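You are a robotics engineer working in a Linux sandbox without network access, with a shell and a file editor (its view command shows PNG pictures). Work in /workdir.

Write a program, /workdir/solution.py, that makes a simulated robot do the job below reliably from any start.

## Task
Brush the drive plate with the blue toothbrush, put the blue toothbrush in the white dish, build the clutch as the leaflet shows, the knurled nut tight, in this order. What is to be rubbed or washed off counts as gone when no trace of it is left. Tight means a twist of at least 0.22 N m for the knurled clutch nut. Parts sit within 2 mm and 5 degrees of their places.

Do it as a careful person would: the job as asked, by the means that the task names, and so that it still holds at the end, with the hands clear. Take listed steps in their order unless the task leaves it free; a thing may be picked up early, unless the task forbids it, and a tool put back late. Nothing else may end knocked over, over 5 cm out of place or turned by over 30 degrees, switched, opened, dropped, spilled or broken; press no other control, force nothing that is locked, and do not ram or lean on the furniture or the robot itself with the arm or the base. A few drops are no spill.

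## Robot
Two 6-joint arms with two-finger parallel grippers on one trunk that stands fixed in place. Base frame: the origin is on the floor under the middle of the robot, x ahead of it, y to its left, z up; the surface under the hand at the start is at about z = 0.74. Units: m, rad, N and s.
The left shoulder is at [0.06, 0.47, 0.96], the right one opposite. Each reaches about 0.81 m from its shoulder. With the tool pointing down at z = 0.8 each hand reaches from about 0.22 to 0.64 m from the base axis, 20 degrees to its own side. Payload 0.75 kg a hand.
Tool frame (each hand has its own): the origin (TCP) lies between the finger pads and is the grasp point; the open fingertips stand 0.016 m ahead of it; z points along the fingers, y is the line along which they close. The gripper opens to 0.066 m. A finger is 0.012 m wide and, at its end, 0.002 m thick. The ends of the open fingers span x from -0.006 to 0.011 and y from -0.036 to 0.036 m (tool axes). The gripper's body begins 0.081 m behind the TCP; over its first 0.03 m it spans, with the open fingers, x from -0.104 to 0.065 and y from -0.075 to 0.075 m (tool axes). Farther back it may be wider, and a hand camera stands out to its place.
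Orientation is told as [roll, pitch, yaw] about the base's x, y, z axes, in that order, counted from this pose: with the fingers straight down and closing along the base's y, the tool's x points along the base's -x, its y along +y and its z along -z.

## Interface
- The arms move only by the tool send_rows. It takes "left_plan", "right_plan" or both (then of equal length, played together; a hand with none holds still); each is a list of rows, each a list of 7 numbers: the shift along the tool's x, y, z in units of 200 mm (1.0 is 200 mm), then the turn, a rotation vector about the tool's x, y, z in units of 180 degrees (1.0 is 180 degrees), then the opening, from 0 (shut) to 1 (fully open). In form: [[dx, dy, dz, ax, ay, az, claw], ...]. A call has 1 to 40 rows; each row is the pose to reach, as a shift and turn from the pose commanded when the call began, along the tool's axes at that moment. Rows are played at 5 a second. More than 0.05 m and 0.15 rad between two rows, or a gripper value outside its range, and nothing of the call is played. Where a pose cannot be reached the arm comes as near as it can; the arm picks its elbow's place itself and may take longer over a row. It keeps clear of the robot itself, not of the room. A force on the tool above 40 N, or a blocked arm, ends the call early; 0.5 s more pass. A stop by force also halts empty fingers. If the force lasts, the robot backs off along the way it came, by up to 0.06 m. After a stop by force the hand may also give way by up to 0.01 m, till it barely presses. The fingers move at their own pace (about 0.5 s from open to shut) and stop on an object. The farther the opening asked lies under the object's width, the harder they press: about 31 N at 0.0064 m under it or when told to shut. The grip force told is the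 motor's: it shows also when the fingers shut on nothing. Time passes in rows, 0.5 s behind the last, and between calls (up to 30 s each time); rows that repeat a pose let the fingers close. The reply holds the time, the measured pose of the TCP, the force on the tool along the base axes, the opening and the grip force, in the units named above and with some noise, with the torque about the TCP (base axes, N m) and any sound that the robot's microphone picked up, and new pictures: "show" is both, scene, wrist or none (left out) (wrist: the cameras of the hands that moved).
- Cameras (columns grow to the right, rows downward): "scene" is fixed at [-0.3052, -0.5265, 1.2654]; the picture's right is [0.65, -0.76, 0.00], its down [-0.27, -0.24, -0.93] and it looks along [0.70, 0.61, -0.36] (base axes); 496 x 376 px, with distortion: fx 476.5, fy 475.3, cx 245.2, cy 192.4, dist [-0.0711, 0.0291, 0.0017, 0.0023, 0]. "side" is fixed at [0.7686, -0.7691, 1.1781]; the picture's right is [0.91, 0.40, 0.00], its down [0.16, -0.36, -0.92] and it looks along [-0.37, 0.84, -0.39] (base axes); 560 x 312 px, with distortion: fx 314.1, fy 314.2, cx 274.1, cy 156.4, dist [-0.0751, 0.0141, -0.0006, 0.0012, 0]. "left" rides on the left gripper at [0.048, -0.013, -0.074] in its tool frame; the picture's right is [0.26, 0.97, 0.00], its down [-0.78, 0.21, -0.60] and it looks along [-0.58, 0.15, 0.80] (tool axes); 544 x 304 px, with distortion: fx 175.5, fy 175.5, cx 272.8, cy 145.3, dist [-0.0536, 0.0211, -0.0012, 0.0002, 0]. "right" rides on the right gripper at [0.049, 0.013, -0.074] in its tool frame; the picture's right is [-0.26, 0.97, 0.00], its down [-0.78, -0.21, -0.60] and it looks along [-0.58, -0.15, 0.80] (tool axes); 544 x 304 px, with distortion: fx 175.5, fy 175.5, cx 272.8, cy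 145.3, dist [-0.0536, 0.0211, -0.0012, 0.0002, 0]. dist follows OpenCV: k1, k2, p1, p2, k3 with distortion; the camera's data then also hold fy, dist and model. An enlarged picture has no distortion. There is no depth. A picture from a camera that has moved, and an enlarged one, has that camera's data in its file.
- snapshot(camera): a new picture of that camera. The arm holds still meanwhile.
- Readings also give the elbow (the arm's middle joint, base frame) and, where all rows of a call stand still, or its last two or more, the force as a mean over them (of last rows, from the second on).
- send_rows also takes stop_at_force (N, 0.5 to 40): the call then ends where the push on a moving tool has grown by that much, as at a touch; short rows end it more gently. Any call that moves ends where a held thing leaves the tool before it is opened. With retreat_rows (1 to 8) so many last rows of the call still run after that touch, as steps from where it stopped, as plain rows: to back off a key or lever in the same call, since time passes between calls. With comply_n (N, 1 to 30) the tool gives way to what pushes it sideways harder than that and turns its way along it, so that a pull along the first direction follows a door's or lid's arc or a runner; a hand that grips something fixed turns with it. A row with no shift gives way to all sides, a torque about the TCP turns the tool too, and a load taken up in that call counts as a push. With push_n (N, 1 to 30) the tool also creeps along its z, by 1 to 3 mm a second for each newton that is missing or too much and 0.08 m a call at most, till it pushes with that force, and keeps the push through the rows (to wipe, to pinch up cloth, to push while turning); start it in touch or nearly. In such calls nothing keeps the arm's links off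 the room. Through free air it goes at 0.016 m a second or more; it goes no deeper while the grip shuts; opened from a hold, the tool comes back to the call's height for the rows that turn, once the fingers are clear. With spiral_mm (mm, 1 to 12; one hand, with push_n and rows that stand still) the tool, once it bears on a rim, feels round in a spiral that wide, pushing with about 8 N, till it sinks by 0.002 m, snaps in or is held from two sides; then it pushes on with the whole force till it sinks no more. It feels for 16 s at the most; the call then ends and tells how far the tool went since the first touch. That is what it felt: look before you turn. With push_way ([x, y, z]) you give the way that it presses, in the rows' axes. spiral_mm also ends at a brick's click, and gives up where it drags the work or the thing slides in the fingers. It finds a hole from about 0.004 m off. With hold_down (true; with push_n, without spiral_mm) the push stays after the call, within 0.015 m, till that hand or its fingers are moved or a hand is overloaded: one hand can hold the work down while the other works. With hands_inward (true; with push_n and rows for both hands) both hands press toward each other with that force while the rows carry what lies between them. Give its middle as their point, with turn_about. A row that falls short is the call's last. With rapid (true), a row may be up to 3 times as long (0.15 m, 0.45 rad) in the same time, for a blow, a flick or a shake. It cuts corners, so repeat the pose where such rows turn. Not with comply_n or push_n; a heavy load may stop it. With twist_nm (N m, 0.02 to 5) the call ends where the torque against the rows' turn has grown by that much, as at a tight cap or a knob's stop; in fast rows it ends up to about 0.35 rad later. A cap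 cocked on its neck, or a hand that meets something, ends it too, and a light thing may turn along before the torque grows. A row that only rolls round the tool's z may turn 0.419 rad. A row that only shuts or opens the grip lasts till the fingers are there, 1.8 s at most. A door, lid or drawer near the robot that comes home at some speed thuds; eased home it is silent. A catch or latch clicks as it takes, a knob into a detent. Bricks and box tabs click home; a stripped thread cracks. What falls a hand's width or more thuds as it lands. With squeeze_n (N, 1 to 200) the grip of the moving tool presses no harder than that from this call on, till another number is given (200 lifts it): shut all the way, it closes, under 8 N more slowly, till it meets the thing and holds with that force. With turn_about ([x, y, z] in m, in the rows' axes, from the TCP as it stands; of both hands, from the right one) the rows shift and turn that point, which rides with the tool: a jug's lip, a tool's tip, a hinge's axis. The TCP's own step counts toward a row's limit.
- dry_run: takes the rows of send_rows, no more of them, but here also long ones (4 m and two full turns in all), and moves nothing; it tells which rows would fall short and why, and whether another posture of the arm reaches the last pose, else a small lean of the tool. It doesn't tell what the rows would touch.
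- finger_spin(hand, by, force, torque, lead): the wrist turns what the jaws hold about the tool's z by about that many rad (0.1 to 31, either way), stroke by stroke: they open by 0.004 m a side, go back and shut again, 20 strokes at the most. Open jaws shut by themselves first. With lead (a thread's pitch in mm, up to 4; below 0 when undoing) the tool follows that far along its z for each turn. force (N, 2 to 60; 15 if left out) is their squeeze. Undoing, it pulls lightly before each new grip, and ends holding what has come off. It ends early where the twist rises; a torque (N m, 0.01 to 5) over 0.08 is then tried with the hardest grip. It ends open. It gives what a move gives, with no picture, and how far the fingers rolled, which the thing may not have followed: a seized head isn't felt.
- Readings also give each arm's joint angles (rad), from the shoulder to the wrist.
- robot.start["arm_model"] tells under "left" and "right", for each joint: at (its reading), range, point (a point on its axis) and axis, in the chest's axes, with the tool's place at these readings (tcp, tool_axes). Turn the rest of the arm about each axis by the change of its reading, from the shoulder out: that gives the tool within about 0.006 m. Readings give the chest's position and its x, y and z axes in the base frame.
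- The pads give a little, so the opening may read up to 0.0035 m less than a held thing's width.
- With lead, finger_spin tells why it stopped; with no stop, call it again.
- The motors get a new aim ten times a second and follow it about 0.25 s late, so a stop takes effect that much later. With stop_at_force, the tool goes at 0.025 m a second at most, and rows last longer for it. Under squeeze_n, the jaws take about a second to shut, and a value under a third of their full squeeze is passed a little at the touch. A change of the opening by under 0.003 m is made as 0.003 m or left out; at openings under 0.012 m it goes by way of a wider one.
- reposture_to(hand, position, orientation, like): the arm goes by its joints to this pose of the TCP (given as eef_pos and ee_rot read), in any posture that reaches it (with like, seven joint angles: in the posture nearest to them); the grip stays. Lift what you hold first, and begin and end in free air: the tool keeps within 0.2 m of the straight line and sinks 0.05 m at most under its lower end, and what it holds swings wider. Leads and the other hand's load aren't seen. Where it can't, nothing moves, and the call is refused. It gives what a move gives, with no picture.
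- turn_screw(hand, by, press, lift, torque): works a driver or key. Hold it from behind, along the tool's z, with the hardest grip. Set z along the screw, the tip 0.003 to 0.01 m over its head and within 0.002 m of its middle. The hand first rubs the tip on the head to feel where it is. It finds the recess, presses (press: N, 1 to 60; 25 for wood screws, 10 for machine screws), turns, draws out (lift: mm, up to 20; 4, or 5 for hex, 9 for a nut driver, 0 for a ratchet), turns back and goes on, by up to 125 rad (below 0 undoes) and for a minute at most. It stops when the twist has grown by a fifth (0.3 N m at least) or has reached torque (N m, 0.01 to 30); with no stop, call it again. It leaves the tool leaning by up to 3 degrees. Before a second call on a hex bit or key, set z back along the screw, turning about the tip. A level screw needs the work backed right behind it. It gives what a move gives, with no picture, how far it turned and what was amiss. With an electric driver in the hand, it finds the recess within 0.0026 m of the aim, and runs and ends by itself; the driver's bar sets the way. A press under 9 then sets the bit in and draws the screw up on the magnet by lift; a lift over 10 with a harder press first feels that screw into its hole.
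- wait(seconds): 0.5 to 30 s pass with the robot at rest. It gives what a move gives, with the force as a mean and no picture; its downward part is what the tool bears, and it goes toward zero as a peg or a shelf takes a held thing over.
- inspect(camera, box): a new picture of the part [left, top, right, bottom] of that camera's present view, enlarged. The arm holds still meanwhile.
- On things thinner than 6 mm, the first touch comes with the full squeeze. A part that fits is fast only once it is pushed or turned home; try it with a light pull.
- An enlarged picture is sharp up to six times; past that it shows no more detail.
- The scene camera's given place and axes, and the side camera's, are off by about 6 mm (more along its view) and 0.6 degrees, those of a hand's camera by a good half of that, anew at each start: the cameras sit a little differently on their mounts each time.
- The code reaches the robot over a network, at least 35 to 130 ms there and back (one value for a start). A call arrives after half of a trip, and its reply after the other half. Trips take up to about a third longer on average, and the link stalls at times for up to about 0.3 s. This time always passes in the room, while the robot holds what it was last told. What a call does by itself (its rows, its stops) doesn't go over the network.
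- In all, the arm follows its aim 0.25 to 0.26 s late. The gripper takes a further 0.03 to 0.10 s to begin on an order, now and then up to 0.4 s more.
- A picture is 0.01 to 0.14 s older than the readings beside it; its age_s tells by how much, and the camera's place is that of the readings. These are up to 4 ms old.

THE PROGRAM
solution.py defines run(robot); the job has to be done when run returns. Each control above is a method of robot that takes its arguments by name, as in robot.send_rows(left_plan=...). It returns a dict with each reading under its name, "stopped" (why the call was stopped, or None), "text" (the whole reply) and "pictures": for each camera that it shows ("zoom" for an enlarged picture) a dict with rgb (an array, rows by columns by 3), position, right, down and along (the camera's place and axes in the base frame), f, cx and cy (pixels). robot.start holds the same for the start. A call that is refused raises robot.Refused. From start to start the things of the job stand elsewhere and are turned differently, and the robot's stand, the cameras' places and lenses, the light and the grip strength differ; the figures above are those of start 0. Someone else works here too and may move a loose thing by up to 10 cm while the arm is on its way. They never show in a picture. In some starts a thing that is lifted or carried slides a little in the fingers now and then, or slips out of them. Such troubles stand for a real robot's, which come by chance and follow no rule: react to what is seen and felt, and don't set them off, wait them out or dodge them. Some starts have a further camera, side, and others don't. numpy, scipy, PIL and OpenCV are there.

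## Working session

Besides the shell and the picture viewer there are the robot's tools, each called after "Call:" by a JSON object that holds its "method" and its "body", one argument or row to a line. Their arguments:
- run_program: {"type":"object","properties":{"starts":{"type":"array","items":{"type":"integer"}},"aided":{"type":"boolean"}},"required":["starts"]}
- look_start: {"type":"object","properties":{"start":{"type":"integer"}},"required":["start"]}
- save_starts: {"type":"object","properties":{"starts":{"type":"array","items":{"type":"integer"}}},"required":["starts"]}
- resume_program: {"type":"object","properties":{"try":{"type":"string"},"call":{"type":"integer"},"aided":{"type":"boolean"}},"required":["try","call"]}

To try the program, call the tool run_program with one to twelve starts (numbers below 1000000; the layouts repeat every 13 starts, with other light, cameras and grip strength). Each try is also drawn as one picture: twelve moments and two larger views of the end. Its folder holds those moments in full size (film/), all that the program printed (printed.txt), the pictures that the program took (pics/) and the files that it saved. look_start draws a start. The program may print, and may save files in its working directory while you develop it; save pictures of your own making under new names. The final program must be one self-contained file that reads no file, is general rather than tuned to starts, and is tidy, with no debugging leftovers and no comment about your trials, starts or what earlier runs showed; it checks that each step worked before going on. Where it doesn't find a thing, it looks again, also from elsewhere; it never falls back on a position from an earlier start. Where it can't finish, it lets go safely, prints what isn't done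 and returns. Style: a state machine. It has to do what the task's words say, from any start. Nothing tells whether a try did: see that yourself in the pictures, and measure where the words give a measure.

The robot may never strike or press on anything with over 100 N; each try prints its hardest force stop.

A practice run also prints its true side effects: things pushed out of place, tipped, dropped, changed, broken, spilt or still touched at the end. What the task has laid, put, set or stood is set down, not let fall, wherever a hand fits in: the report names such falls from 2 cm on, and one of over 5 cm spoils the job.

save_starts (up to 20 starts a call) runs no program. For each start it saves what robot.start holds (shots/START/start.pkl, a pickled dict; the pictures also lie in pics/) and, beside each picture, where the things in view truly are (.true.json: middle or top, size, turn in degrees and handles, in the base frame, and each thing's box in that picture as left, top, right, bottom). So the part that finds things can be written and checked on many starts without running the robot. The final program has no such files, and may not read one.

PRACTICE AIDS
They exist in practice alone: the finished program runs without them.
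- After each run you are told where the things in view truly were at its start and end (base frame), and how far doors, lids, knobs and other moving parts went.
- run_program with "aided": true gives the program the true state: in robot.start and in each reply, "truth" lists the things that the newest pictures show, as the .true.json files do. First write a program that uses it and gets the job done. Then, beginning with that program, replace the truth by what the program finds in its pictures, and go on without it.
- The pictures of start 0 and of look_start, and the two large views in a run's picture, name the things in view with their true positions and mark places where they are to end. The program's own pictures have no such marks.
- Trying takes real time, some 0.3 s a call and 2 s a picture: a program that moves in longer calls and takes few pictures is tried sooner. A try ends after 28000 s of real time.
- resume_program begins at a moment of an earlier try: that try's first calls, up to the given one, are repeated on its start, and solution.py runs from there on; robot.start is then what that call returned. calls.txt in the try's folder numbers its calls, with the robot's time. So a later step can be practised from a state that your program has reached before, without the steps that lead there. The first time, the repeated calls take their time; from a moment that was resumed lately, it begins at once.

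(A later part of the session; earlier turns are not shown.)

```bash
cd /workdir && cat src/j_plan.py src/d_parts.py
```

```text
# ----------------------------------------------------------------------------- grips

class Grip:
    """A way to hold a part: the tool's pose in the part's frame, and the openings for it."""

    def __init__(self, T, width, gap, cost=0.0, slack=1 * MM, flush=False):
        self.T, self.width, self.opening = T, width, min(width + 2 * gap, OPENING)
        self.cost = cost
        self.slack = slack          # by how much its height may be off
        self.flush = flush          # the fingertips stand on what the part lies on


def pinch(middle, heading, tilt, low):
    """The tool's pose that has the pads' middle line at a point, and their ends at height low."""
    pad = finger_corners(0.0, 1)[[0, 1, 5, 4]] @ leaning(0, tilt).T
    pad[:, 2] += (lift := low - pad[:, 2].min())
    across = [a[0] + (b[0] - a[0]) * (middle[2] - a[2]) / (b[2] - a[2])
              for a, b in zip(pad, np.roll(pad, -1, 0)) if (a[2] - middle[2]) * (b[2] - middle[2]) < 0]
    return flat(middle[0], middle[1], 0, heading) @ pose((-np.mean(across), 0, lift), leaning(0, tilt))


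TILTS = np.array([0, 10, 18, 25, 30, 35, 40, 45, 50]) * DEG
HEADINGS = spokes(24)

# For the round parts: width, room beside each finger, slack, and the choices of the fingertips'
# height, the height of the hold and their cost.
ROUND_GRIPS = {PLATE: (28.4, 9, 3, [(18, 28, 0)]), COVER: (40, 9, 1.5, [(5, 9, 0)]),
               NUT: (35, 9, 1.5, [(3.5, 9, 0)]), SPRING: (10.4, 8, 1.8, [(11, 17, 0), (15, 19, 1)])}
# For the discs: the inner and outer radius of the wall, at the tabs or teeth and between them.
WALL_GRIPS = {FRICTION: [(30.8, 54.45), (30.8, 49.45)], STEEL: [(26.65, 50), (30.35, 50)]}


def grips_for(thing):
    """All the ways to take a thing as it lies, the best first."""
    if thing.lying and thing.kind is SPRING:
        hold = move(thing.T, UP * 15 * MM) - UP * SPRING.radius
        ground = inv(thing.T) @ flat(*hold, np.arctan2(thing.T[1, 2], thing.T[0, 2]) + np.pi)
        return [Grip(ground @ pinch((0, 0, SPRING.radius), 0, tilt, 1.5 * MM), 10.4 * MM, 8 * MM)
                for tilt in np.arange(35, 60, 5) * DEG]
    return usual_grips(thing.kind)


@cache
def usual_grips(kind):
    if kind is BRUSH:
        grips = [Grip(pinch(BRUSH_HOLD, 0, tilt, 11 * MM), 12 * MM, 10 * MM, tilt ** 2, 1.3 * MM) for tilt in TILTS[:6]]
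    elif kind in DISCS:
        grips = wall_grips(kind)
    else:
        width, gap, slack, holds = ROUND_GRIPS[kind]
        grips = [Grip(pinch((0, 0, hold * MM), heading, tilt, low * MM), width * MM, gap * MM,
                      cost + 2 * tilt ** 2, slack * MM)
                 for low, hold, cost in holds for tilt in TILTS for heading in HEADINGS]
    return sorted(grips, key=lambda grip: grip.cost)


def wall_grips(kind):
    """A disc is too wide for the hand, so it is taken by its wall: one finger goes into its bore.
    The hold is sure only where the fingertips reach below the disc or stand square on the ground.
    At a tooth, only a well slanted finger keeps clear of the jig's stud."""
    below = max(1.2 * MM, 4 * MM - kind.height)
    for index, angle in enumerate(spokes(2 * round(2 * np.pi / kind.shape.period))):
        inner, outer = np.array(WALL_GRIPS[kind][index % 2]) * MM
        middle = polar((inner + outer) / 2, angle, kind.height / 2)
        for heading, tilt in product((angle + np.pi / 2, angle - np.pi / 2), TILTS):
            cost = 3 * (index % 2) + 2 * tilt ** 2 + 1.5 * (inner < 28 * MM and tilt < 33 * DEG)
            yield Grip(pinch(middle, heading, tilt, -below), outer - inner, 5.5 * MM, cost)
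            yield Grip(pinch(middle, heading, tilt, 0), outer - inner, 5.5 * MM,
                       cost + 4 + AWKWARD * min(2.0, tilt / TILTS[1]), flush=True)


BRUSH_HOLD = np.array([67, 0, 17.5]) * MM       # over the bristles, so that they settle flat on the work
BRISTLES = np.array([67, 0, 5.3]) * MM
SCRUBBING = pose(axes=rot([0, -3.2 * DEG, 0])) @ pose(-BRISTLES)    # the brush, from the middle of the bristles
BRISTLE_RIM = np.array([(x, y, 0) for x in (-22, -11, 0, 11, 22) for y in (-6, 6)]) * MM
# The choices for a brush stroke: its radius on the plate, its angle off the wanted one, half its
# length, and the brush's turn from the arm's direction.
STROKES = np.array(list(product((34, 38, 42, 47, 52), (0, -12, 12, -24, 24), (16, 12, 9),
                                range(-135, 136, 15)))) * [MM, DEG, MM, DEG]


class Planner:
    """Chooses grips, places and strokes that the arms can reach and that leave room for the hand."""

    def __init__(self, world):
        self.world = world
        self.failed = []            # poses of the tool at which a taking went wrong

    def cost(self, arm, T, width, rise, thing):
        """The cost of a pose of the tool that is come down on from a height. A stretched arm lands less surely."""
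        cost = arm.strain(T)
        if cost < np.inf:
            cost += 0.3 * arm.strain(shifted(T, UP * rise)) + max(0.0, (arm.chain.stretch(T) - 0.545) / 0.025) ** 2
        if cost < np.inf:
            cost += self.world.crowding(T, width, thing)
        return cost

    def taking(self, arm, thing, grip):
        T = thing.T @ grip.T
        cost = grip.cost + self.cost(arm, T, grip.opening, 30 * MM, thing)
        if cost < np.inf and thing.kind in DISCS:
            tips = np.r_[finger_points(grip.opening, 12 * MM), finger_points(grip.width, 12 * MM)]
            room = self.world.clearance(move(T, tips) + UP * 2.5 * MM * grip.flush, [thing], 3 * MM)
            cost += (2 - room / (1.5 * MM)) ** 2 if room > 0.5 * MM else np.inf
        return cost + sum(2 for other in self.failed if length(step_of(inv(T) @ other) / ALIKE) < 1)

    def taking_later(self, arm, thing):
        """The least cost of taking a thing once the clutch stands on the jig."""
        self.world.things.append(Thing(CLUTCH, self.world.one(JIG).T))
        cost = self.best(arm, thing, lambda grip: (0.0, None))[2]
        self.world.things.pop()
        return cost

    def placing(self, arm, thing, places, rise=30 * MM):
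        """A function that tells for a grip on the thing the least cost of the places, and that place."""
        @cache
        def cost(numbers, width):
            return self.cost(arm, np.reshape(numbers, (4, 4)), width + 5 * MM, rise, thing)

        return cache(lambda grip: min(((cost(tuple((place @ grip.T).round(5).ravel()), grip.width), place)
                                       for place in places), key=lambda option: option[0], default=(np.inf, None)))

    def best(self, arm, thing, placing, limit=np.inf):
        """The best grip on a thing for placing it, the place, and their cost, if that is below the limit."""
        best = None, None, np.inf
        for grip in grips_for(thing):
            if grip.cost >= limit:
                break
            if grip.cost + arm.strain(thing.T @ grip.T) < limit and grip.cost + placing(grip)[0] < limit:
                cost = self.taking(arm, thing, grip) + placing(grip)[0]
                if cost < limit:
                    best, limit = (grip, placing(grip)[1], cost), cost
        return best

    def place_for(self, hand, places, rise):
        """The best of the places for the thing as it lies in the hand; None if none will do."""
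        costs = [self.cost(hand, place @ hand.grasp, hand.width + 5 * MM, rise, hand.held) for place in places]
        return places[int(np.argmin(costs))] if min(costs, default=np.inf) < np.inf else None

    def stands(self, thing, shoulders):
        """The poses in which a thing may be put by. A disc may also lean on the drive plate's rim,
        which leaves room for the fingertips beneath it."""
        stands = [flat(*spot) for spot in self.world.free_spots(thing, shoulders)]
        for plate in self.world.all(PLATE) if thing.kind in DISCS else []:
            for spot in self.world.free_spots(thing, shoulders, plate):
                stands.append(pose(spot + UP * 50 * MM * LEAN, rot(unit(np.cross(plate.middle - spot, UP)) * LEAN)))
        return stands

    def shift(self, hand, thing, user, onward, limit=np.inf):
        """The grip and the place with which a hand best puts a part ready for its user, and their cost.
        onward(part, limit) tells the cost of the work that is to follow."""
        best, period = (None, None, np.inf), thing.kind.shape.period or HEADINGS[1]
        least = self.best(hand, thing, lambda grip: (0.0, None), limit)[2]
        for stand, first in product(self.stands(thing, [hand.chain.shoulder, user.chain.shoulder]),
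                                    np.arange(0, period - 0.01, max(HEADINGS[1], period / 12))):
            if least >= limit:
                break
            places = [stand @ flat(0, 0, 0, yaw) for yaw in spokes(round(2 * np.pi / period), first)]
            self.world.things.remove(thing)
            later = onward(Thing(thing.kind, places[0]), limit - least)
            self.world.things.append(thing)
            if later < limit - least:
                placing = self.placing(hand, thing, [shifted(place, UP * MM) for place in places])
                grip, place, cost = self.best(hand, thing, placing, limit - later)
                if grip:
                    best, limit = (grip, shifted(place, -UP * MM), later + cost), later + cost - 0.1
        return best

    def rubbing(self, hand, plate, grasp):
        """The cost of a brush stroke on each eighth of the plate's place, from the arm's far side on."""
        home = hand.bearing(plate.middle) - yaw_of(plate.T)
        return np.array([self.stroke(hand, plate, home + angle, grasp)[2] for angle in spokes(8, np.pi / 8)])

    def stroke(self, hand, plate, angle, grasp):
        """The tool's pose in the middle of a brush stroke near an angle on the plate, half its length,
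        and its cost. Strokes swing about the shoulder, whose lag then tells how hard the bristles bear."""
        radius, off, half, aside = STROKES.T
        middle = move(plate.T, polar(radius, angle + off, FACE))
        home = np.arctan2(*(middle - hand.chain.shoulder).T[1::-1])
        way = polar(half, home + np.pi / 2)
        points = np.r_[finger_points(14 * MM), move(inv(grasp), BRUSH.points)]

        def from_hub(points):
            """How far from the plate's axis points that ride with the bristles come, in each stroke."""
            passed = ((middle - plate.middle)[:, None] + way[:, None] * [[-1], [0], [1]]) @ [[1], [1j], [0]]
            return np.abs(passed + np.exp(1j * (home + aside))[:, None, None] * (points @ [1, 1j, 0]))

        riding, swept = move(SCRUBBING @ grasp, points), from_hub(BRISTLE_RIM)
        costs = (off / 0.3) ** 2 + (16 * MM - half) / (10 * MM) + (swept.max((1, 2)) - 54 * MM).clip(0) / (12 * MM)
        costs[swept.min((1, 2)) < 20.5 * MM] = np.inf
        costs[from_hub(riding[riding[:, 2] < PLATE.height]).min((1, 2)) < 18 * MM] = np.inf
        ignore, best = [plate] + self.world.all(BRUSH), (None, 0.0, AWKWARD)
        for k in np.argsort(costs):
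            if costs[k] >= best[2]:
                break
            T = flat(*middle[k], home[k] + aside[k]) @ SCRUBBING @ grasp
            cost = costs[k] + hand.strain(T)
            if cost < best[2]:
                passed = np.vstack([move(T, points) + side * way[k] for side in (-1, 1)] + [move(T, BODY)])
                if self.world.clearance(passed + UP * 5 * MM, ignore) > 8 * MM:
                    best = T, half[k], cost
        return best

    def turns(self, hand, nut):
        """The grip on the nut that allows the longest turns, and the yaws from and to which it turns."""
        home, options = hand.bearing(nut.middle), []
        for tilt in TILTS:
            grasp, ends = pinch((0, 0, 9 * MM), 0, tilt, 3.5 * MM), []
            for way in (5 * DEG, -5 * DEG):
                yaw = home
                while abs(yaw - home) < 2.3 and self.cost(hand, flat(*nut.T[:3, 3], yaw + way) @ grasp,
                                                          NUT_OPENING, 10 * MM, nut) < 6:
                    yaw += way
                ends.append(yaw)
            options.append((ends[0] - ends[1] - tilt, grasp, *ends))
        return max(options, key=lambda option: option[0])[1:]


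ALIKE = np.repeat([10 * MM, 0.3], 3)        # poses that differ by less count as the same
NUT_OPENING = 46 * MM
LEAN = 4.3 * DEG            # of a disc that lies on the drive plate's rim

# ----------------------------------------------------------------------------- the parts

TABLE = 0.74
PLATFORM = (0.18, 0.835)        # the front and the top of the platform that the arms stand on
REST = 14 * MM                  # height of the wooden rests under the discs
KEY = -np.pi / 2                # where the jig's key points
FACE = 6.15 * MM                # height of the drive plate's face
HOLES = polar(38.04, spokes(7, -4.0 * DEG)) * MM        # the spring holes, from the keyway on


def jig_shape():
    s, sides, notches = Shape(2 * np.pi), spokes(4), spokes(6, KEY)
    s.line((69.15, -65, 10.2), (69.15, 65, 10.2), 24, (-1, 0, 0), sides)
    s.line((69.15, -65, 0), (69.15, 65, 0), 24, (1, 0, 0), sides)
    for side in sides:
        s.ring(5.25, 14.9, 12, -1, polar(83.35, side + np.pi / 4))
    s.ring(51.3, 45.8, 120, -1)
    s.ring(51.3, 40.2, 120, 1)
    s.ring(29.55, 54.65, 90, -1, gaps=(6, KEY, 9.2))
    s.ring(29.55, 45.8, 90, 1, gaps=(6, KEY, 9.2))
    s.line((25.4, -3, 54.65), (25.4, 3, 54.65), 3, (-1, 0, 0), notches)
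    for sign in (1, -1):
        s.line((25.9, 4.1 * sign, 53.65), (28.9, 4.1 * sign, 53.65), 2, (0, sign, 0), notches)
        s.line((29.25, 4.1 * sign, 46.8), (29.25, 4.1 * sign, 52.6), 3, (1, 0, 0), notches)
        s.line((1.6 * sign, -10, 55.6), (1.6 * sign, -10, 66), 4)
    s.ring(7.85, 54.65, 20, 1)
    s.ring(4.95, 102.5, 20)
    s.block((-70, -70, 0), (70, 70, 15))
    s.body(0, 23.2, 10, 40.2)
    s.body(0, 51.3, 40.2, 45.8)
    s.body(0, 29.1, 45.8, 54.65)
    s.body(0, 7.85, 54.65, 88.5, 10)
    s.body(0, 5.85, 88.5, 102.5, 4)
    return s


def friction_shape():
    s, tabs = Shape(np.pi / 4), spokes(8)
    s.ring(49.45, 3.45, 128)
    s.ring(30.8, 3.45, 96)
    s.line((54.45, -5, 2.6), (54.45, 5, 2.6), 4, (-1, 0, 0), tabs)
    for sign in (1, -1):
        s.line((50.5, 5.95 * sign, 2.6), (54, 5.95 * sign, 2.6), 2, (0, -sign, 0), tabs)
    s.body(30.8, 49.45, 0, 3.45)
    return s


def steel_shape():
    s, teeth = Shape(np.pi / 3), spokes(6)
    s.ring(50, 2.05, 128)
    s.ring(50, 0.5, 128, 1)
    s.ring(30.35, 2.05, 96, gaps=(6, 0, 8.2))
    s.ring(30.35, 0.5, 96, -1, gaps=(6, 0, 8.2))
    s.line((26.65, -2.6, 2.05), (26.65, 2.6, 2.05), 3, turns=teeth)
    for sign in (1, -1):
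        s.line((27.1, 3.1 * sign, 2.05), (29.6, 3.1 * sign, 2.05), 2, (0, -sign, 0), teeth)
    s.body(30.35, 50, 0.5, 2.05)
    return s


def plate_shape():
    s, tabs = Shape(2 * np.pi), spokes(8, 16.3 * DEG)
    s.ring(56.85, 6.15, 128, gaps=(8, tabs[0], 17), plain=1)
    s.line((61.2, -5.9, 6.95), (61.2, 5.9, 6.95), 4, (-1, 0, 0), tabs)
    s.line((55.2, -5.9, 6.95), (55.2, 5.9, 6.95), 4, turns=tabs, plain=1)
    for sign in (1, -1):
        s.line((56.2, 6.9 * sign, 6.95), (60.7, 6.9 * sign, 6.95), 3, (0, -sign, 0), tabs)
    for hole in HOLES:
        s.ring(6.2, 6.15, 20, 0, hole / MM, plain=-1)
    s.ring(2.45, 6.15, 12, 0, polar(49.8, 176.3 * DEG), plain=-1)
    s.ring(9.8, 34.25, 30, gaps=(1, 0, 7), plain=-1)
    s.body(9.8, 14.2, 6.15, 34.25)
    s.body(9.8, 56.85, 3, 6.15)
    s.body(9.8, 19, 6.15, 8)
    return s


def cover_shape():
    s = Shape()
    s.ring(46.55, 3.0, 128, -1)
    s.ring(46.55, 0.85, 128, 1)
    s.ring(20.6, 12.8, 64)
    s.ring(20.6, 3.0, 64, 1)
    s.ring(14.2, 12.8, 48)
    s.body(14.2, 46.55, 0.85, 3.0)
    s.body(14.2, 20.6, 3.0, 12.8, 3)
    return s


def nut_shape():
    s = Shape()
    s.ring(17.5, 14.5, 80, weight=0.5)
    s.ring(17.5, 0.5, 80, 1, weight=0.5)
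    s.ring(6.2, 14.5, 40)
    s.body(6.2, 17.5, 0.5, 14.5, 6)
    return s


def spring_shape():
    s = Shape()
    s.ring(5.72, 22.1, 40, -1)
    s.ring(5.72, 0.5, 40, 1)
    s.ring(3.85, 22.1, 30)
    s.body(3.85, 5.76, 0.5, 22.1, 12)
    return s


def brush_shape():
    """The brush as it lies on its rest: the head toward +x, the bristles down."""
    s = Shape(2 * np.pi)
    side = [(-95, 0), (-93.5, 4), (-88, 6.8), (-60, 6.7), (-20, 5.7), (-3, 5.8), (28, 3.1), (39, 3.1),
            (51, 6.2), (84, 5.9), (92.5, 3.6), (95, 0)]
    for (a, u), (b, v) in zip(side, side[1:]):
        for sign in (1, -1):
            s.line((a, u * sign, 20 - 0.022 * a), (b, v * sign, 20 - 0.022 * b), 2 + int((b - a) / 3))
    s.block((-95, -7, 19), (-25, 7, 28))
    s.block((-25, -6, 16), (45, 6, 25))
    s.block((45, -6, 4.5), (89, 6, 20))
    s.block((89, -4, 14), (95, 4, 19))
    return s


def brush_rest_shape():
    s = Shape(np.pi)
    for x in (-42.5, 42.5):
        for sign in (1, -1):
            s.line((x + 4.8 * sign, -20, 16), (x + 4.8 * sign, 20, 16), 10)
            s.line((x - 4, 20 * sign, 16), (x + 4, 20 * sign, 16), 3)
    s.block((-48, -20, 0), (48, 20, 16))
    return s


def disc_rest_shape():
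    s, both = Shape(np.pi), spokes(2)
    for y in (24, 32):
        s.line((-50, y, 14), (50, y, 14), 40, turns=both)
    s.line((50, 24, 14), (50, 32, 14), 4, turns=both)
    s.line((10, -22, 4), (10, 22, 4), 18, turns=both)
    s.block((-50, 24, 0), (50, 32, 14))
    s.block((-50, -32, 0), (50, -24, 14))
    s.block((-10, -24, 0), (10, 24, 4))
    return s


def dish_shape():
    s, both = Shape(np.pi), spokes(2)
    s.line((-108, 50, 19), (108, 50, 19), 60, turns=both)
    s.line((120, -38, 19), (120, 38, 19), 24, turns=both)
    s.block((-120, -50, 0), (120, 50, 4))
    for sign in (1, -1):
        s.block((-120, 47.5 * sign - 2.5, 0), (120, 47.5 * sign + 2.5, 20))
        s.block((117.5 * sign - 2.5, -50, 0), (117.5 * sign + 2.5, 50, 20))
    return s


def leaflet_shape():
    """The board, from the middle of its lower edge."""
    s = Shape(2 * np.pi)
    s.block((0, -215, 0), (15, 215, 300))
    return s


def clutch_shape():
    """The room that the finished clutch takes up on the jig."""
    s = Shape()
    for radius, top in ((61, 60), (47, 81), (21, 91)):
        s.body(0, radius, 45, top)
    return s


class Kind:
    """A sort of thing: its shape, how many the job has, its weight and its extent."""

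    def __init__(self, name, shape, count=1, weight=0.0):
        self.name, self.shape, self.count, self.weight = name, shape, count, weight
        self.points = shape.hull()
        self.radius = np.linalg.norm(self.points[:, :2], axis=1).max()
        self.height = self.points[:, 2].max()
        self.reach = np.hypot(self.radius, self.height)
        self.box = (self.points.max(0) + self.points.min(0)) / 2, np.ptp(self.points, axis=0) / 2


JIG = Kind("jig", jig_shape())
FRICTION = Kind("friction disc", friction_shape(), 2)
STEEL = Kind("steel disc", steel_shape())
PLATE = Kind("drive plate", plate_shape(), weight=3.0)
COVER = Kind("spring cover", cover_shape(), weight=0.9)
NUT = Kind("knurled nut", nut_shape(), weight=0.6)
SPRING = Kind("spring", spring_shape(), 7)
BRUSH = Kind("toothbrush", brush_shape())
BRUSH_REST = Kind("brush rest", brush_rest_shape())
DISC_REST = Kind("disc rest", disc_rest_shape(), 3)
DISH = Kind("dish", dish_shape())
LEAFLET = Kind("leaflet", leaflet_shape())
CLUTCH = Kind("clutch", clutch_shape())
DISCS = (FRICTION, STEEL)
LANDMARKS = (JIG, PLATE, FRICTION, STEEL, COVER)        # large and sharp enough to calibrate on
```

```bash
cd /workdir && cat exp/dev3.py exp/drop.py t21.py lg.sh lb.sh mockall.sh; cat src/f_hand.py | head -80; ls runs | tail -12
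```

```text
import re, pickle, time, builtins, traceback, sys
np.set_printoptions(precision=2,suppress=True,linewidth=170)
_out=open('out.txt','w')
def print(*a,**k): builtins.print(*a,**k,file=_out,flush=True)
NAMES={FRICTION:'friction disc',STEEL:'steel disc',PLATE:'drive plate',COVER:'spring cover',NUT:'knurled clutch nut',SPRING:'clutch spring',BRUSH:'blue toothbrush',BRUSH_REST:'brush rest',DISH:'brush dish'}
def truth(reply,name):
    t=reply.get('truth',[]); t=t if isinstance(t,list) else t['things']
    return [x for x in t if x['name']==name]
def mm(T): return np.r_[T[:3,3]*1e3,rotvec(T)/DEG]
def desc(arm,T): return 't%2.0f h%4.0f s%.3f'%(tilt_of(T)/DEG,wrap(np.arctan2(-T[0,1],T[1,1])-arm.bearing(T[:3,3]))/DEG,arm.chain.stretch(inv(arm.base)@T))
LOG=[]; MOVES=[]; BaseHand=Hand
class Spy:
    """keeps the truth of the last picture"""
    def __init__(s,r): s.r=r; s.start=r.start; s.last={}; s.Refused=r.Refused
    def inspect(s,**k): s.last=s.r.inspect(**k); return s.last
    def __getattr__(s,n): return getattr(s.r,n)
class Hand(BaseHand):
    def read(self,reply):
        super().read(reply)
        odd=[l for l in reply.get('text','').split('\n') if l and not re.fullmatch(r'stops so far: \d+(, the hardest at \d+ N)?',l) and not l.startswith(('time','left_','right_','chest','left joints','right joints'))]
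        if odd and reply is not self.robot.start: print('   TEXT',' | '.join(odd)[:200])
    def send(s,route,learn=None,**o):
        lag=s.lag.copy(); ok=super().send(route,learn,**o); MOVES.append(dict(hand=s.name,route=np.array(route),q=s.q,side=s.side.copy(),lag=lag,learn=learn,ok=ok,held=s.held and s.held.kind.name,force=s.force,aim=s.aim,t=s.reply['time'],by=sys._getframe(2).f_code.co_name)); return ok
    def keep(s,tag,v,items=(),**more):
        im=v.rgb[:,:,::-1].copy()
        for sh,T,col in items:
            _,px,_,w,_=v.outline(sh,T)
            for u in px[w>0][::2]: cv2.circle(im,tuple(np.round(u*16).astype(int)),10,col,-1,cv2.LINE_AA,4)
        cv2.imwrite('d%03d_%s.jpg'%(len(LOG),tag.replace(' ','')),im)
        LOG.append(dict(tag=tag,hand=s.name,rgb=v.rgb,f=v.f,c=v.centre,told=v.told,q=v.q,width=s.width,M=s.mount,cam=s.camera(v),Ts=[i[1] for i in items],free=np.packbits(v.free),truth=s.robot.last.get('truth'),**more))
    def true(s,kind,T):
        ts=truth(s.robot.last,NAMES.get(kind,'-')); c=move(T,UP*kind.height/2)
        if not ts: return ''
        t=min(ts,key=lambda t:length(np.array(t.get('centre',t.get('top')))-c)); p=np.array(t.get('centre',t.get('top')))
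        return 'T(%d,%d,%d) d%s y%d/%d t%s'%(*np.round((p-UP*TABLE)*1e3),np.round((c-p)*1e3).astype(int),t['yaw'],round(yaw_of(T)/DEG),t.get('tilt'))
    def note(s,what,*a):
        if what in('sight','hold'):
            v,kind,fit,T,*w=a; s.keep(what+'_'+kind.name,v,[(kind.shape,fit.T,(0,255,255))],prior=T,by=sys._getframe(2).f_code.co_name,share=fit.share)
            print('  %d %s %s %.2f %d'%(len(LOG)-1,what,kind.name,fit.share,fit.count),np.round(mm(inv(T)@s.camera(v)@fit.T),1),'w%.1f wide %.2f'%(s.width*1e3,w[0].share) if what=='hold' else '',s.true(kind,s.camera(v)@fit.T))
        elif what=='disc': print('  disc',a[0]*1e3,'yaw %.1f dip %.1f'%(a[1]/DEG,tilt_of(a[2])/DEG),s.force)
        elif what=='rub': print(' %.1f:%.1f/%.0f/%.0fN'%(a[0]*1e3,a[2]*1e3,a[1]*1e3,s.force[2]),end='')
        elif what=='mount': s.keep('mount',a[0],[(a[1],a[2].T,(0,255,255))]); print('  mount %.2f'%a[2].share,step_of(inv(s.told_mount)@inv(a[2].T))[:3]*1e3)
        elif what=='tint': print('  tint',' '.join('%3.0f'%(x*1e3) for x in a[0]))
        else: print('  '+what,*[np.round(np.array(x)*1e3,1) for x in a],s.force,'w%.1f'%(s.width*1e3))
    def take(s,thing,grip):
        print('  grip',s.name,desc(s,thing.T@grip.T),'w%.0f'%(grip.width*1e3),'flush'*grip.flush); super().take(thing,grip)
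class Dev(Job):
    def note(s,trouble):
        if not isinstance(trouble,Mishap): print(traceback.format_exc())
    def scan(s,hand,*a,**k):
        shots=super().scan(hand,*a,**k)
        for _,v in shots: hand.keep('survey',v)
        return shots
    def take_stock(s,shots):
        r=super().take_stock(shots); print('  stock',r,' '.join('%s(%d,%d)'%(t.kind.name[:6],*(t.T[:2,3]*1e3)) for t in s.world.things)); return r
def _traced(name):
    f=getattr(Job,name)
    def g(s,*a):
        print('\n=='[name not in('rub','inspect_plate'):],name,'t=%.0f'%max(h.reply['time'] for h in s.hands),'cpu %.0f'%time.process_time(),s.step[0].name if name in('take_part','fit_part') else ''); return f(s,*a)
    setattr(Dev,name,g)
for _n in 'clear_jig recover give_up finish calibrate_left calibrate_right survey take_brush turn_plate rub inspect_plate stow take_part fit_part check_seat tighten shift search put_down'.split(): _traced(_n)
_best=Planner.best
def _b(s,*a):
    r=_best(s,*a)
    if sys._getframe(1).f_code.co_name=='take_part': print('  cost %.1f'%r[2],end='')
    return r
Planner.best=_b
_stroke,_turns,_place=Planner.stroke,Planner.turns,Planner.place_for
def _s(s,hand,plate,angle,grasp):
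    T,half,cost=_stroke(s,hand,plate,angle,grasp)
    if T is not None and sys._getframe(1).f_code.co_name=='rub': B=inv(plate.T)@T@inv(grasp); p=move(B,BRISTLES); a=np.arctan2(p[1],p[0]); print('  stroke want %.0f at %.0f r%.0f skew %.0f half %.0f rubcost %.1f'%(wrap(angle)/DEG,a/DEG,length(p[:2])*1e3,wrap(yaw_of(B)-a-np.pi/2,np.pi)/DEG,half*1e3,cost),desc(hand,T))
    return T,half,cost
def _t(s,hand,nut):
    g,a,b=_turns(s,hand,nut); print('  turns tilt %.0f range %.0f'%(tilt_of(g)/DEG,(a-b)/DEG)); return g,a,b
def _p(s,hand,places,rise):
    p=_place(s,hand,places,rise); print('  place',p is not None and desc(hand,p@hand.grasp)); return p
Planner.stroke,Planner.turns,Planner.place_for=_s,_t,_p
def run(robot):
    j=Dev(Spy(robot))
    try: j.run()
    except BaseException: print(traceback.format_exc())
    finally: pickle.dump(dict(log=LOG,moves=MOVES,errors={a.name:a.errors for a in j.hands},start=robot.start),open('log.pkl','wb'))
_shift=Planner.shift
def _sh(s,hand,thing,user,onward,limit=np.inf):
    t=time.process_time(); g,p,c=_shift(s,hand,thing,user,onward,limit); print('  shiftplan',hand.name,thing.kind.name,'c %.1f'%c,p is not None and ('(%d,%d) lean %.0f'%(*(p[:2,3]*1e3),tilt_of(p)/DEG),desc(hand,p@g.T)),'cpu %.0f'%(time.process_time()-t)); return g,p,c
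Planner.shift=_sh
# ---- injected drops, no brushing
import os
RNG=np.random.default_rng(int.from_bytes(os.urandom(4),'little'))
DROPS={FRICTION:[.8,2],STEEL:[.7,1],PLATE:[.7,1],SPRING:[.5,3],COVER:[.8,1],NUT:[.8,1],BRUSH:[0,0]}
SKIP_BRUSH=True
def _send_rows(s,**k):
    if getattr(s,'opening',None):
        plan=k.get('left_plan') or k['right_plan']
        for row in plan[-3:]: row[6]=s.opening
        s.opening=None
    return s.r.send_rows(**k)
Spy.send_rows=_send_rows
PlainHand=Hand
class Hand(PlainHand):
    fuse=None
    def burden(s,w):
        super().burden(w); s.fuse=None
        if s.held and DROPS[s.held.kind][1]>0 and RNG.random()<DROPS[s.held.kind][0]: s.fuse=int(RNG.integers(4,62))
    def send(s,route,learn=None,**o):
        if s.held and s.fuse is not None and len(route)>3:
            if s.fuse<len(route)-1:
                part=list(route[:max(4,s.fuse+3)]); kind=s.held.kind; s.fuse=None; DROPS[kind][1]-=1
                if len(part)>30: super().send(part[:-8]); part=part[-8:]
                s.robot.opening=(s.width+6*MM)/OPENING; super().send(part); s.grip(0); print('  DROP',kind.name,sys._getframe(1).f_code.co_name,np.round(((s.tool@inv(s.grasp))[:3,3]-UP*TABLE)*1e3),'w%.1f'%(s.width*1e3))
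                s.width=s.width*(not hasattr(s.robot.r,"truth")); return s.width>.5*s.hold.width
            s.fuse-=len(route)
        return super().send(route,learn,**o)
if SKIP_BRUSH: Dev.brush=lambda s:s.begin(s.build)
# multi-posture recognition of dropped discs on logged pictures
from lib import *
import pickle,sys,time
np.set_printoptions(precision=1,suppress=True,linewidth=190)
def load(l):
    v=View(dict(rgb=l['rgb'],f=l['f'],cx=l['c'][0],cy=l['c'][1],right=l['told'][:3,0],down=l['told'][:3,1],along=l['told'][:3,2],position=l['told'][:3,3])); v.free=np.unpackbits(l['free'])[:v.free.size].reshape(v.free.shape); return v
if __name__=='__main__':
  for run,idx,jig in (('032_start64',(79,80,108,110),(.521,.224)),('032_start53',(71,),(.618,.068)),('031_start43',(73,75,127),None)):
    D=pickle.load(open(f'runs/{run}/log.pkl','rb'))['log']
    for i in idx:
        l=D[i]; kind=STEEL if 'steel' in l['tag'] else FRICTION; v=load(l); prior=l.get('prior',D[i-1].get('prior')); back=inv(l['cam'])
        hid=[(JIG.shape,back@flat(*jig,TABLE))] if jig else []
        th=Thing(kind,prior,None); out=[]; t=time.time()
        for lean in np.r_[[[0,0,0]],polar(.2,spokes(6)),polar(.4,spokes(10))]:
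            th.T=pose(prior[:3,3],rot(lean)@flat(0,0,0,yaw_of(prior))[:3,:3]); f=locate(v,kind.shape,back@th.T,th.spread(12*MM,3*DEG)+scatter(.5*MM,.3*DEG),hid); out.append((f.share,l['cam']@f.T))
        s,T=max(out,key=lambda o:o[0]); th.T=T; f=locate(v,kind.shape,back@T,th.spread(4*MM,np.pi)+scatter(.5*MM,.3*DEG),hid); T=l['cam']@f.T
        print(run,i,' '.join('%.0f'%(o[0]*100) for o in out),'-> %.2f'%f.share,(T[:3,3]-UP*TABLE)*1e3,'%.0f'%(tilt_of(T)/DEG),'%.1fs'%(time.time()-t))
# lg.sh RUN_START [awk filter]
cut -c1-${W:-170} runs/$1/out.txt | sed -E "s/ *TEXT stops so far: [0-9]+$//" | grep -v '^$' | sed -E 's/ +/ /g; s/\[ /[/g; s/\[0\. 0\. 0\.\] //g; s/-0\. /0 /g; s/([^0-9])0\./\1./g'
# lb.sh RUN [from pattern] : compact build log
W=${W:-150} sh lg.sh $1 | sed -n "/${2:-== stow}/,\$p" | sed -E 's/ (friction|steel) disc/ \1/; s/drive plate/plate/; s/ cpu [0-9]+//; s/ wide [0-9.]+//; s/the commanded pose is now the measured one//'
python3 mk.py exp/dev3.py
for l in ${@:-0 1 2 3 4 5 6 7 8 9 10 11 12}; do echo $l; done | xargs -P 2 -I{} sh -c 'timeout 500 python3 mock.py {} > /tmp/mock_{}.log 2>&1'
for l in ${@:-0 1 2 3 4 5 6 7 8 9 10 11 12}; do tail -n 1 /tmp/mock_$l.log; grep -E 'turns|Trouble|shiftplan.*lean|== (turn_pl|put_down)|grip.* w(19|20|23|24)' /tmp/mock/$l/out.txt | sed -E 's/ +/ /g; s/cost [0-9.]+//; s/ (grip|shiftplan)//; s/s0\././g' | uniq | tr '\n' ';' | cut -c1-560; grep -oE ' cost [0-9.inf]+' /tmp/mock/$l/out.txt | awk '{printf "%s ",$2}'; echo; done

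# ----------------------------------------------------------------------------- the hand

OPENING = 66 * MM
TIP = np.array([3.2, 0.0, 16.0]) * MM       # middle of the fingertips' ends, in the tool frame


def finger_corners(width, side):
    """Corners of a finger's front part: four at the tip, then four farther back."""
    corners = np.array([[-1.8, -0.1, 16], [8.2, -0.1, 16], [8.2, 1.57, 16], [-1.8, 1.57, 16],
                        [-14.8, 3.5, -21.5], [15.7, 3.5, -21.5], [15.7, 18.7, -21.5],
                        [-14.8, 18.7, -21.5]]) * MM
    return (corners + [0, width / 2, 0]) * [1, side, 1]


@cache
def finger_points(width, back=75 * MM):
    """Points all over both fingers, as far as that from their ends."""
    corners = np.array([finger_corners(width, side) for side in (1, -1)]).reshape(2, 2, 4, 3)
    edges = np.roll(corners, -1, 2) - corners
    rings = np.concatenate([corners, corners + edges / 2] + [(corners + edges * t)[:, :, ::2] for t in (0.25, 0.75)], 2)
    tip, taper = rings[:, 0].reshape(-1, 3), (rings[:, 1] - rings[:, 0]).reshape(-1, 3) / (37.5 * MM)
    levels = np.r_[0:61:4, 75] * MM
    return np.vstack([tip + taper * np.minimum(z, [60 * MM, 60 * MM, z]) for z in levels[levels <= back]])


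def body_points():
    """Points on the gripper's body. It is a cross: the fingers' rail, and a camera to either side of it."""
    rail = product(((-33, -97), (-22, -75), (0, -75), (22, -75), (33, -97)), np.linspace(-75, 75, 15))
    cameras = product([(x, -81) for x in range(-104, -30, 10)]
                      + [(-104, -111), (35, -78), (45, -74), (55, -71), (63, -75), (66, -83), (66, -111)],
                      np.linspace(-25, 25, 6))
    return np.array([(x, y, z) for (x, z), y in [*rail, *cameras]]) * MM


BODY = body_points()


def leaning(heading, tilt):
    """The tool's axes when the fingers point down and, by the tilt, toward the heading."""
    return rot(UP * heading) @ rot([0, -tilt, 0]) @ FINGERS_DOWN


def finger_shape(width, mount):
    """The outline of both fingers as their camera sees it."""
    shape = Shape(2 * np.pi)
    for side in (1, -1):
        corners = finger_corners(width, side)
        seen = move(inv(mount), corners)
        hull = cv2.convexHull((seen[:, :2] / seen[:, 2:]).astype(np.float32), returnPoints=False)
        for a, b in zip(hull.ravel(), np.roll(hull.ravel(), -1)):
            if min(a, b) < 4:
                shape.line(corners[a] / MM, corners[b] / MM, 8 if max(a, b) < 4 else 24, plain=0)
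    return shape


def mask(view, points):
    """Strike the hull of some points out of a picture."""
    pixels = view.pixels(points[points[:, 2] > 4 * MM])
    if len(pixels):
        cv2.fillConvexPoly(view.free, cv2.convexHull(np.round(pixels).astype(np.int32)), 0)


def mask_fingers(view, width, mount, margin=1.0 * MM):
    """Strike the fingers out of a picture from their camera."""
    for side in (1, -1):
        corners = finger_corners(width, side)
        back = corners[4:] + 0.9 * (corners[4:] - corners[:4]) + [0, side * 8 * MM, 0]
        mask(view, move(inv(mount), np.r_[corners, back]))
    size = 2 * int(margin * view.f / 0.1 + 1.5) + 1
    view.free = cv2.erode(view.free, cv2.getStructuringElement(cv2.MORPH_ELLIPSE, (size, size)))

031_start40
031_start42
031_start43
031_start45
032_start53
032_start57
032_start61
032_start64
033_start54
033_start56
033_start59
033_start62
```

```bash
cd /workdir && cat t22.py; cat src/c_shape.py src/a_geom.py; for r in 54 56 59 62; do echo "#### $r"; grep -nE 'DROP|Trouble' runs/033_start$r/out.txt | cut -c1-110 | head -24; done
```

```text
from t21 import *
import glob,collections
C=collections.defaultdict(list)
for f in sorted(glob.glob('runs/03[123]*/log.pkl')):
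    o=collections.defaultdict(list)
    for l in pickle.load(open(f,'rb'))['log']:
        if l.get('share',0)>.8 and l['tag'].startswith('sight'):
            k=l['tag'][6:]; v=load(l); T=l['Ts'][0]
            kind={x.name:x for x in (FRICTION,STEEL,PLATE,COVER,NUT,SPRING,BRUSH)}.get(k)
            if kind and l['by']=='recognise': C[k].append(v.outline(kind.shape,T)[3].sum()*l['share']/len(kind.shape.rows))
            if kind in DISCS:
                px=v.pixels(move(T,polar(40*MM,spokes(48),3*MM)))[None]; r,_,b=v.sample(px,v.rgb)[0][v.open_at(px[0])].astype(float).T+6; o[k].append(np.median(np.log(r/b)))
    print(f[5:-8],{k[:5]:np.round([min(x),max(x)],2).tolist() for k,x in o.items()})
for k,x in C.items(): print(k,np.round(np.percentile(x,[0,10,50]),2).tolist())

# ----------------------------------------------------------------------------- shapes

class Shape:
    """The edges and the solid bulk of a part. It is built in mm and used in m."""

    def __init__(self, period=0.0):
        self.period = period            # turn after which it looks the same; 0 if round
        self.rows = np.zeros((0, 11))   # point, tangent, side it is seen from, weight, plain side
        self.walls = []                 # radius, bottom, top: outlines that follow the eye
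        self.solids = []                # bore, radius, bottom, top
        self.blocks = []                # lowest and highest corner

    def add(self, points, tangents, side=(0, 0, 0), weight=1.0, plain=0):
        points = np.asarray(points, float) * MM
        columns = [np.broadcast_to(c, points.shape) for c in (points, tangents, side)]
        columns.append(np.tile([weight, plain], (len(points), 1)))
        self.rows = np.r_[self.rows, np.hstack(columns)]

    def ring(self, radius, z, count, side=0, centre=(0, 0, 0), gaps=None, weight=1.0, plain=0):
        """A circle. side: +1 if seen only from outside, -1 if only from across its middle.
        gaps: (number, first angle, width) of the stretches left out.
        plain: +1 if the picture is plain just outside of it, -1 if just inside."""
        angle = (np.arange(count) + 0.5) * 2 * np.pi / count
        if gaps:
            angle = angle[np.abs(wrap(angle - gaps[1], 2 * np.pi / gaps[0])) * radius > gaps[2] / 2]
        self.add(polar(radius, angle, z) + centre, polar(1, angle + np.pi / 2),
                 side * polar(1, angle), weight, plain)

    def line(self, start, end, count, side=(0, 0, 0), turns=(0.0,), weight=1.0, plain=0):
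        start, end = np.array(start, float), np.array(end, float)
        points = start + np.outer((np.arange(count) + 0.5) / count, end - start)
        for turn in turns:
            R = rot(UP * turn)
            self.add(points @ R.T, R @ unit(end - start), R @ np.array(side, float), weight, plain)

    def body(self, bore, radius, bottom, top, wall=0):
        self.solids.append(np.array([bore, radius, bottom, top]) * MM)
        if wall:
            self.walls.append((radius * MM, bottom * MM, top * MM, wall))

    def block(self, low, high):
        self.blocks.append(np.array([low, high]) * MM)

    def distance(self, points):
        """How far each point is from the bulk; below 0 inside."""
        radius, z = np.hypot(points[:, 0], points[:, 1]), points[:, 2]
        beyond = [np.c_[radius - outer, bore - radius if bore else -z, np.maximum(z - top, bottom - z)]
                  for bore, outer, bottom, top in self.solids]
        beyond = np.array(beyond + [np.maximum(low - points, points - high) for low, high in self.blocks])
        return np.min(np.linalg.norm(beyond.clip(0), axis=2) + beyond.max(2).clip(None, 0), 0)

    def hull(self):
        """Points on the rims and edges of the bulk, and on its axis."""
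        rims = [np.vstack([polar(radius, spokes(16), z), UP * z])
                for _, radius, *levels in self.solids for z in levels]
        for low, high in self.blocks:
            ticks = [np.linspace(a, b, 2 + int((b - a) / 0.015)) for a, b in zip(low, high)]
            rims.append(np.stack(np.meshgrid(*ticks), -1).reshape(-1, 3))
        return np.vstack(rims)

    def edges(self, eye):
        """The edges' points, tangents, weights (0 where hidden from the eye) and plain sides."""
        rows = [self.rows]
        for radius, bottom, top, count in self.walls:
            across = np.arccos(min(1.0, radius / max(length(eye[:2]), 1e-6)))
            steep = across < 0.3
            for sign in (-1, 1):
                z = bottom + (top - bottom) * (np.arange(count) + 0.5) / count
                wall = np.zeros((count, 11))
                wall[:, :3] = polar(radius, np.arctan2(eye[1], eye[0]) + sign * across, z)
                wall[:, 5], wall[:, 9] = 1.0, 0.0 if steep else 1.0
                rows.append(wall)
        rows = np.vstack(rows)
        points = rows[:, :3]
        shown = (np.sum((eye - points) * rows[:, 6:9], 1) >= 0) & ~self.hides(points, eye)
        return points, rows[:, 3:6], rows[:, 9] * shown, rows[:, 10]

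    def hides(self, points, eye, grown=-0.25 * MM):
        """Whether the bulk stands between each point and the eye."""
        ray = eye - points
        ray[:, 2] = np.where(np.abs(ray[:, 2]) < 1e-9, 1e-9, ray[:, 2])
        nearest = -np.sum(points[:, :2] * ray[:, :2], 1) / (np.sum(ray[:, :2] ** 2, 1) + 1e-12)
        hidden = np.zeros(len(points), bool)

        def radius_at(t):
            return np.linalg.norm(points[:, :2] + t[:, None] * ray[:, :2], axis=1)

        for bore, radius, bottom, top in self.solids:
            a = (bottom - grown - points[:, 2]) / ray[:, 2]
            b = (top + grown - points[:, 2]) / ray[:, 2]
            enter, leave = np.maximum(np.minimum(a, b), 0), np.minimum(np.maximum(a, b), 1)
            hidden |= ((enter < leave) & (radius_at(np.clip(nearest, enter, leave)) < radius + grown)
                       & (np.maximum(radius_at(enter), radius_at(leave)) > bore - grown))
        return hidden


def spokes(count, first=0.0):
    return first + np.arange(count) * 2 * np.pi / count

"""Brush the drive plate, put the toothbrush in its dish and build the clutch.

The hands' cameras find the things by fitting their known shapes to the pictures, and the same
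fits correct the arms' readings. The right hand brushes and the left hand builds. The class Job,
at the end of this file, is the state machine.
"""

from functools import cache
from itertools import product

import cv2
import numpy as np
from scipy.spatial import cKDTree
from scipy.spatial.transform import Rotation

MM = 1e-3
DEG = np.pi / 180
UP = np.array([0.0, 0.0, 1.0])
FINGERS_DOWN = np.diag([-1.0, 1.0, -1.0])


# ----------------------------------------------------------------------------- poses

def rot(vector):
    return cv2.Rodrigues(np.asarray(vector, float))[0]


def rotvec(matrix):
    return Rotation.from_matrix(matrix[:3, :3]).as_rotvec()


def pose(place=(0, 0, 0), axes=None):
    T = np.eye(4)
    T[:3, 3] = place
    if axes is not None:
        T[:3, :3] = axes
    return T


def flat(x, y, z, yaw=0.0):
    return pose((x, y, z), rot(UP * yaw))


def inv(T):
    return pose(-T[:3, :3].T @ T[:3, 3], T[:3, :3].T)


def move(T, points):
    return np.asarray(points) @ T[:3, :3].T + T[:3, 3]


def shifted(T, shift):
    return pose(T[:3, 3] + shift, T[:3, :3])


def nudge(step):
    """The pose that shifts by step[:3] and turns by step[3:]."""
    return pose(step[:3], rot(step[3:]))


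def step_of(T):
    return np.r_[T[:3, 3], rotvec(T)]


def carry(T):
    """The matrix that takes a small step from the frame T to the frame that T is given in."""
    R = T[:3, :3]
    return np.block([[R, np.cross(T[:3, 3], R.T).T], [np.zeros((3, 3)), R]])


def yaw_of(T):
    return np.arctan2(T[1, 0], T[0, 0])


def tilt_of(T):
    return np.arccos(np.clip(abs(T[2, 2]), 0, 1))


def wrap(angle, period=2 * np.pi):
    return (angle + period / 2) % period - period / 2


def unit(v):
    return v / np.maximum(np.linalg.norm(v, axis=-1, keepdims=True), 1e-12)


def polar(radius, angle, z=0.0):
    radius, angle, z = np.broadcast_arrays(radius, angle, z)
    return np.stack([radius * np.cos(angle), radius * np.sin(angle), z], -1)


def length(v):
    return float(np.linalg.norm(v))

#### 54
2:Trouble: 'function' object has no attribute 'tolist'.
102:  DROP spring stroke [329. 181.  10.] w0.0
103:Trouble: the spring slipped out of the hand.
118:  DROP friction disc stroke [469. 169.  64.] w0.0
119:Trouble: the friction disc slipped out of the hand.
135:  DROP friction disc stroke [468. 167.  70.] w0.0
136:Trouble: the friction disc slipped out of the hand.
156:  DROP steel disc travel [465. 171. 110.] w0.0
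157:Trouble: the steel disc slipped out of the hand.
209:  DROP drive plate stroke [465. 166. 112.] w0.0
210:Trouble: the drive plate slipped out of the hand.
224:Trouble: no drive plate is to be found.
260:  DROP spring stroke [435. 148.  68.] w0.0
261:Trouble: the spring slipped out of the hand.
267:Trouble: the spring is not where it was.
273:Trouble: the spring is not where it was.
280:Trouble: the spring is out of reach.
286:Trouble: the spring is not where it was.
295:Trouble: the spring is not where it was.
304:Trouble: the spring is not where it was.
310:Trouble: the spring is not where it was.
317:Trouble: the spring is out of reach.
#### 56
2:Trouble: 'function' object has no attribute 'tolist'.
84:Trouble: the drive plate is not where it was.
112:  DROP friction disc stroke [473. 168.  63.] w0.0
113:Trouble: the friction disc slipped out of the hand.
131:  DROP friction disc stroke [474. 168.  63.] w0.0
132:Trouble: the friction disc slipped out of the hand.
169:  DROP steel disc travel [469. 155. 123.] w0.0
170:Trouble: the steel disc slipped out of the hand.
215:  DROP drive plate travel [474. 165. 122.] w0.0
216:Trouble: the drive plate slipped out of the hand.
230:Trouble: no drive plate is to be found.
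245:Trouble: no drive plate is to be found.
259:Trouble: no drive plate is to be found.
273:Trouble: no drive plate is to be found.
287:Trouble: no drive plate is to be found.
301:Trouble: no drive plate is to be found.
316:Trouble: no drive plate is to be found.
330:Trouble: no drive plate is to be found.
#### 59
2:Trouble: 'function' object has no attribute 'tolist'.
103:  DROP friction disc stroke [514. 123.  62.] w0.0
104:Trouble: the friction disc slipped out of the hand.
126:  DROP steel disc travel [490. -35.  49.] w0.0
127:Trouble: the steel disc slipped out of the hand.
176:  DROP friction disc stroke [515. 124.  65.] w0.0
177:Trouble: the friction disc slipped out of the hand.
205:  DROP drive plate travel [514. 118. 123.] w0.0
206:Trouble: the drive plate slipped out of the hand.
221:Trouble: no drive plate is to be found.
236:Trouble: no drive plate is to be found.
251:Trouble: no drive plate is to be found.
266:Trouble: no drive plate is to be found.
280:Trouble: no drive plate is to be found.
294:Trouble: no drive plate is to be found.
309:Trouble: no drive plate is to be found.
324:Trouble: no drive plate is to be found.
#### 62
2:Trouble: 'function' object has no attribute 'tolist'.
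99:  DROP friction disc stroke [473. 122.  71.] w0.0
100:Trouble: the friction disc slipped out of the hand.
123:  DROP steel disc travel [474. 120. 133.] w0.0
124:Trouble: the steel disc slipped out of the hand.
131:Trouble: the steel disc is out of reach.
138:Trouble: the steel disc is out of reach.
145:Trouble: the steel disc is out of reach.
152:Trouble: the steel disc is out of reach.
159:Trouble: the steel disc is out of reach.
166:Trouble: the steel disc is out of reach.
173:Trouble: the steel disc is out of reach.
180:Trouble: the steel disc is out of reach.
```

```bash
cd /workdir && for d in runs/02[4-9]_* runs/03[0-2]_*; do [ -f $d/out.txt ] && echo "$(basename $d): $(grep -E 'Trouble|The job is done|Not done' $d/out.txt | sed 's/Trouble: //; s/the //' | uniq -c | awk '{$1=$1};1' | tr '\n' ';' | cut -c1-260)"; done
```

```text
024_start104: 1 steel disc does not sit in its place.;1 fingers missed the steel disc.;1 friction disc slipped out of the hand.;1 The job is done.;
024_start105: 10 fingers missed the toothbrush.;1 Not done: brush drive plate; put the toothbrush in the dish; build the clutch; tighten the nut.;
024_start109: 1 1.6/8.0 1.6/6.8 1.6/1.0 0.8/-1.4 -0.0/-0.9 -0.8/-2.7 -1.6/-2.7 -2.4/-2.6 -3.2/-2.2 -4.0/-2.0 -4.8/-1.9 -5.6/-1.2 -6.4/-2.1 -7.2/-1.5 -8.0/-1.8 -8.8/-2.5 -9.6/-1.5bristles do not bear on the drive plate.;1 1.6/1.2 0.8/0.1 -0.0/0.5 -0.8/0.2 -1.6/9.2 -1.6/18.5 
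024_start111: 1 right arm was stopped.;2 steel disc slipped out of the hand.;2 fingers missed the steel disc.;2 steel disc slipped out of the hand.;1 spring is not where it was.;1 The job is done.;
025_start14: 1 The job is done.;
025_start16: 15 steel disc is out of reach.;1 Not done: build clutch; tighten the nut.;
025_start18: 1 The job is done.;
025_start22: 1 The job is done.;
026_start24: 1 toothbrush slipped out of the hand.;1 The job is done.;
026_start27: 1 steel disc does not sit in its place.;1 steel disc slipped out of the hand.;6 no steel disc is to be found.;1 Not done: build clutch; tighten the nut.;
026_start29: 14 spring is out of reach.;1 Not done: build clutch; tighten the nut.;
026_start33: 1 steel disc does not sit in its place.;1 The job is done.;
031_start40: 7 spring does not go into its hole.;1 Not done: build clutch; tighten the nut.;
031_start42: 4 spring is out of reach.;1 friction disc does not sit in its place.;1 fingers missed the friction disc.;1 The job is done.;
031_start43: 1 friction disc slipped out of the hand.;1 friction disc is not where it was.;1 no friction disc is to be found.;1 steel disc slipped out of the hand.;1 no friction disc is to be found.;9 friction disc is not where it was.;1 Not done: build clutch; tighten the
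031_start45: 1 The job is done.;
032_start53: 1 friction disc slipped out of the hand.;1 friction disc is out of reach.;1 fingers missed the steel disc.;1 spring does not sit in its place.;6 spring is out of reach.;1 Not done: build clutch; tighten the nut.;
032_start57: 1 The job is done.;
032_start61: 1 The job is done.;
032_start64: 1 friction disc slipped out of the hand.;1 no friction disc is to be found.;1 friction disc does not sit in its place.;5 no friction disc is to be found.;1 Not done: build clutch; tighten the nut.;
```

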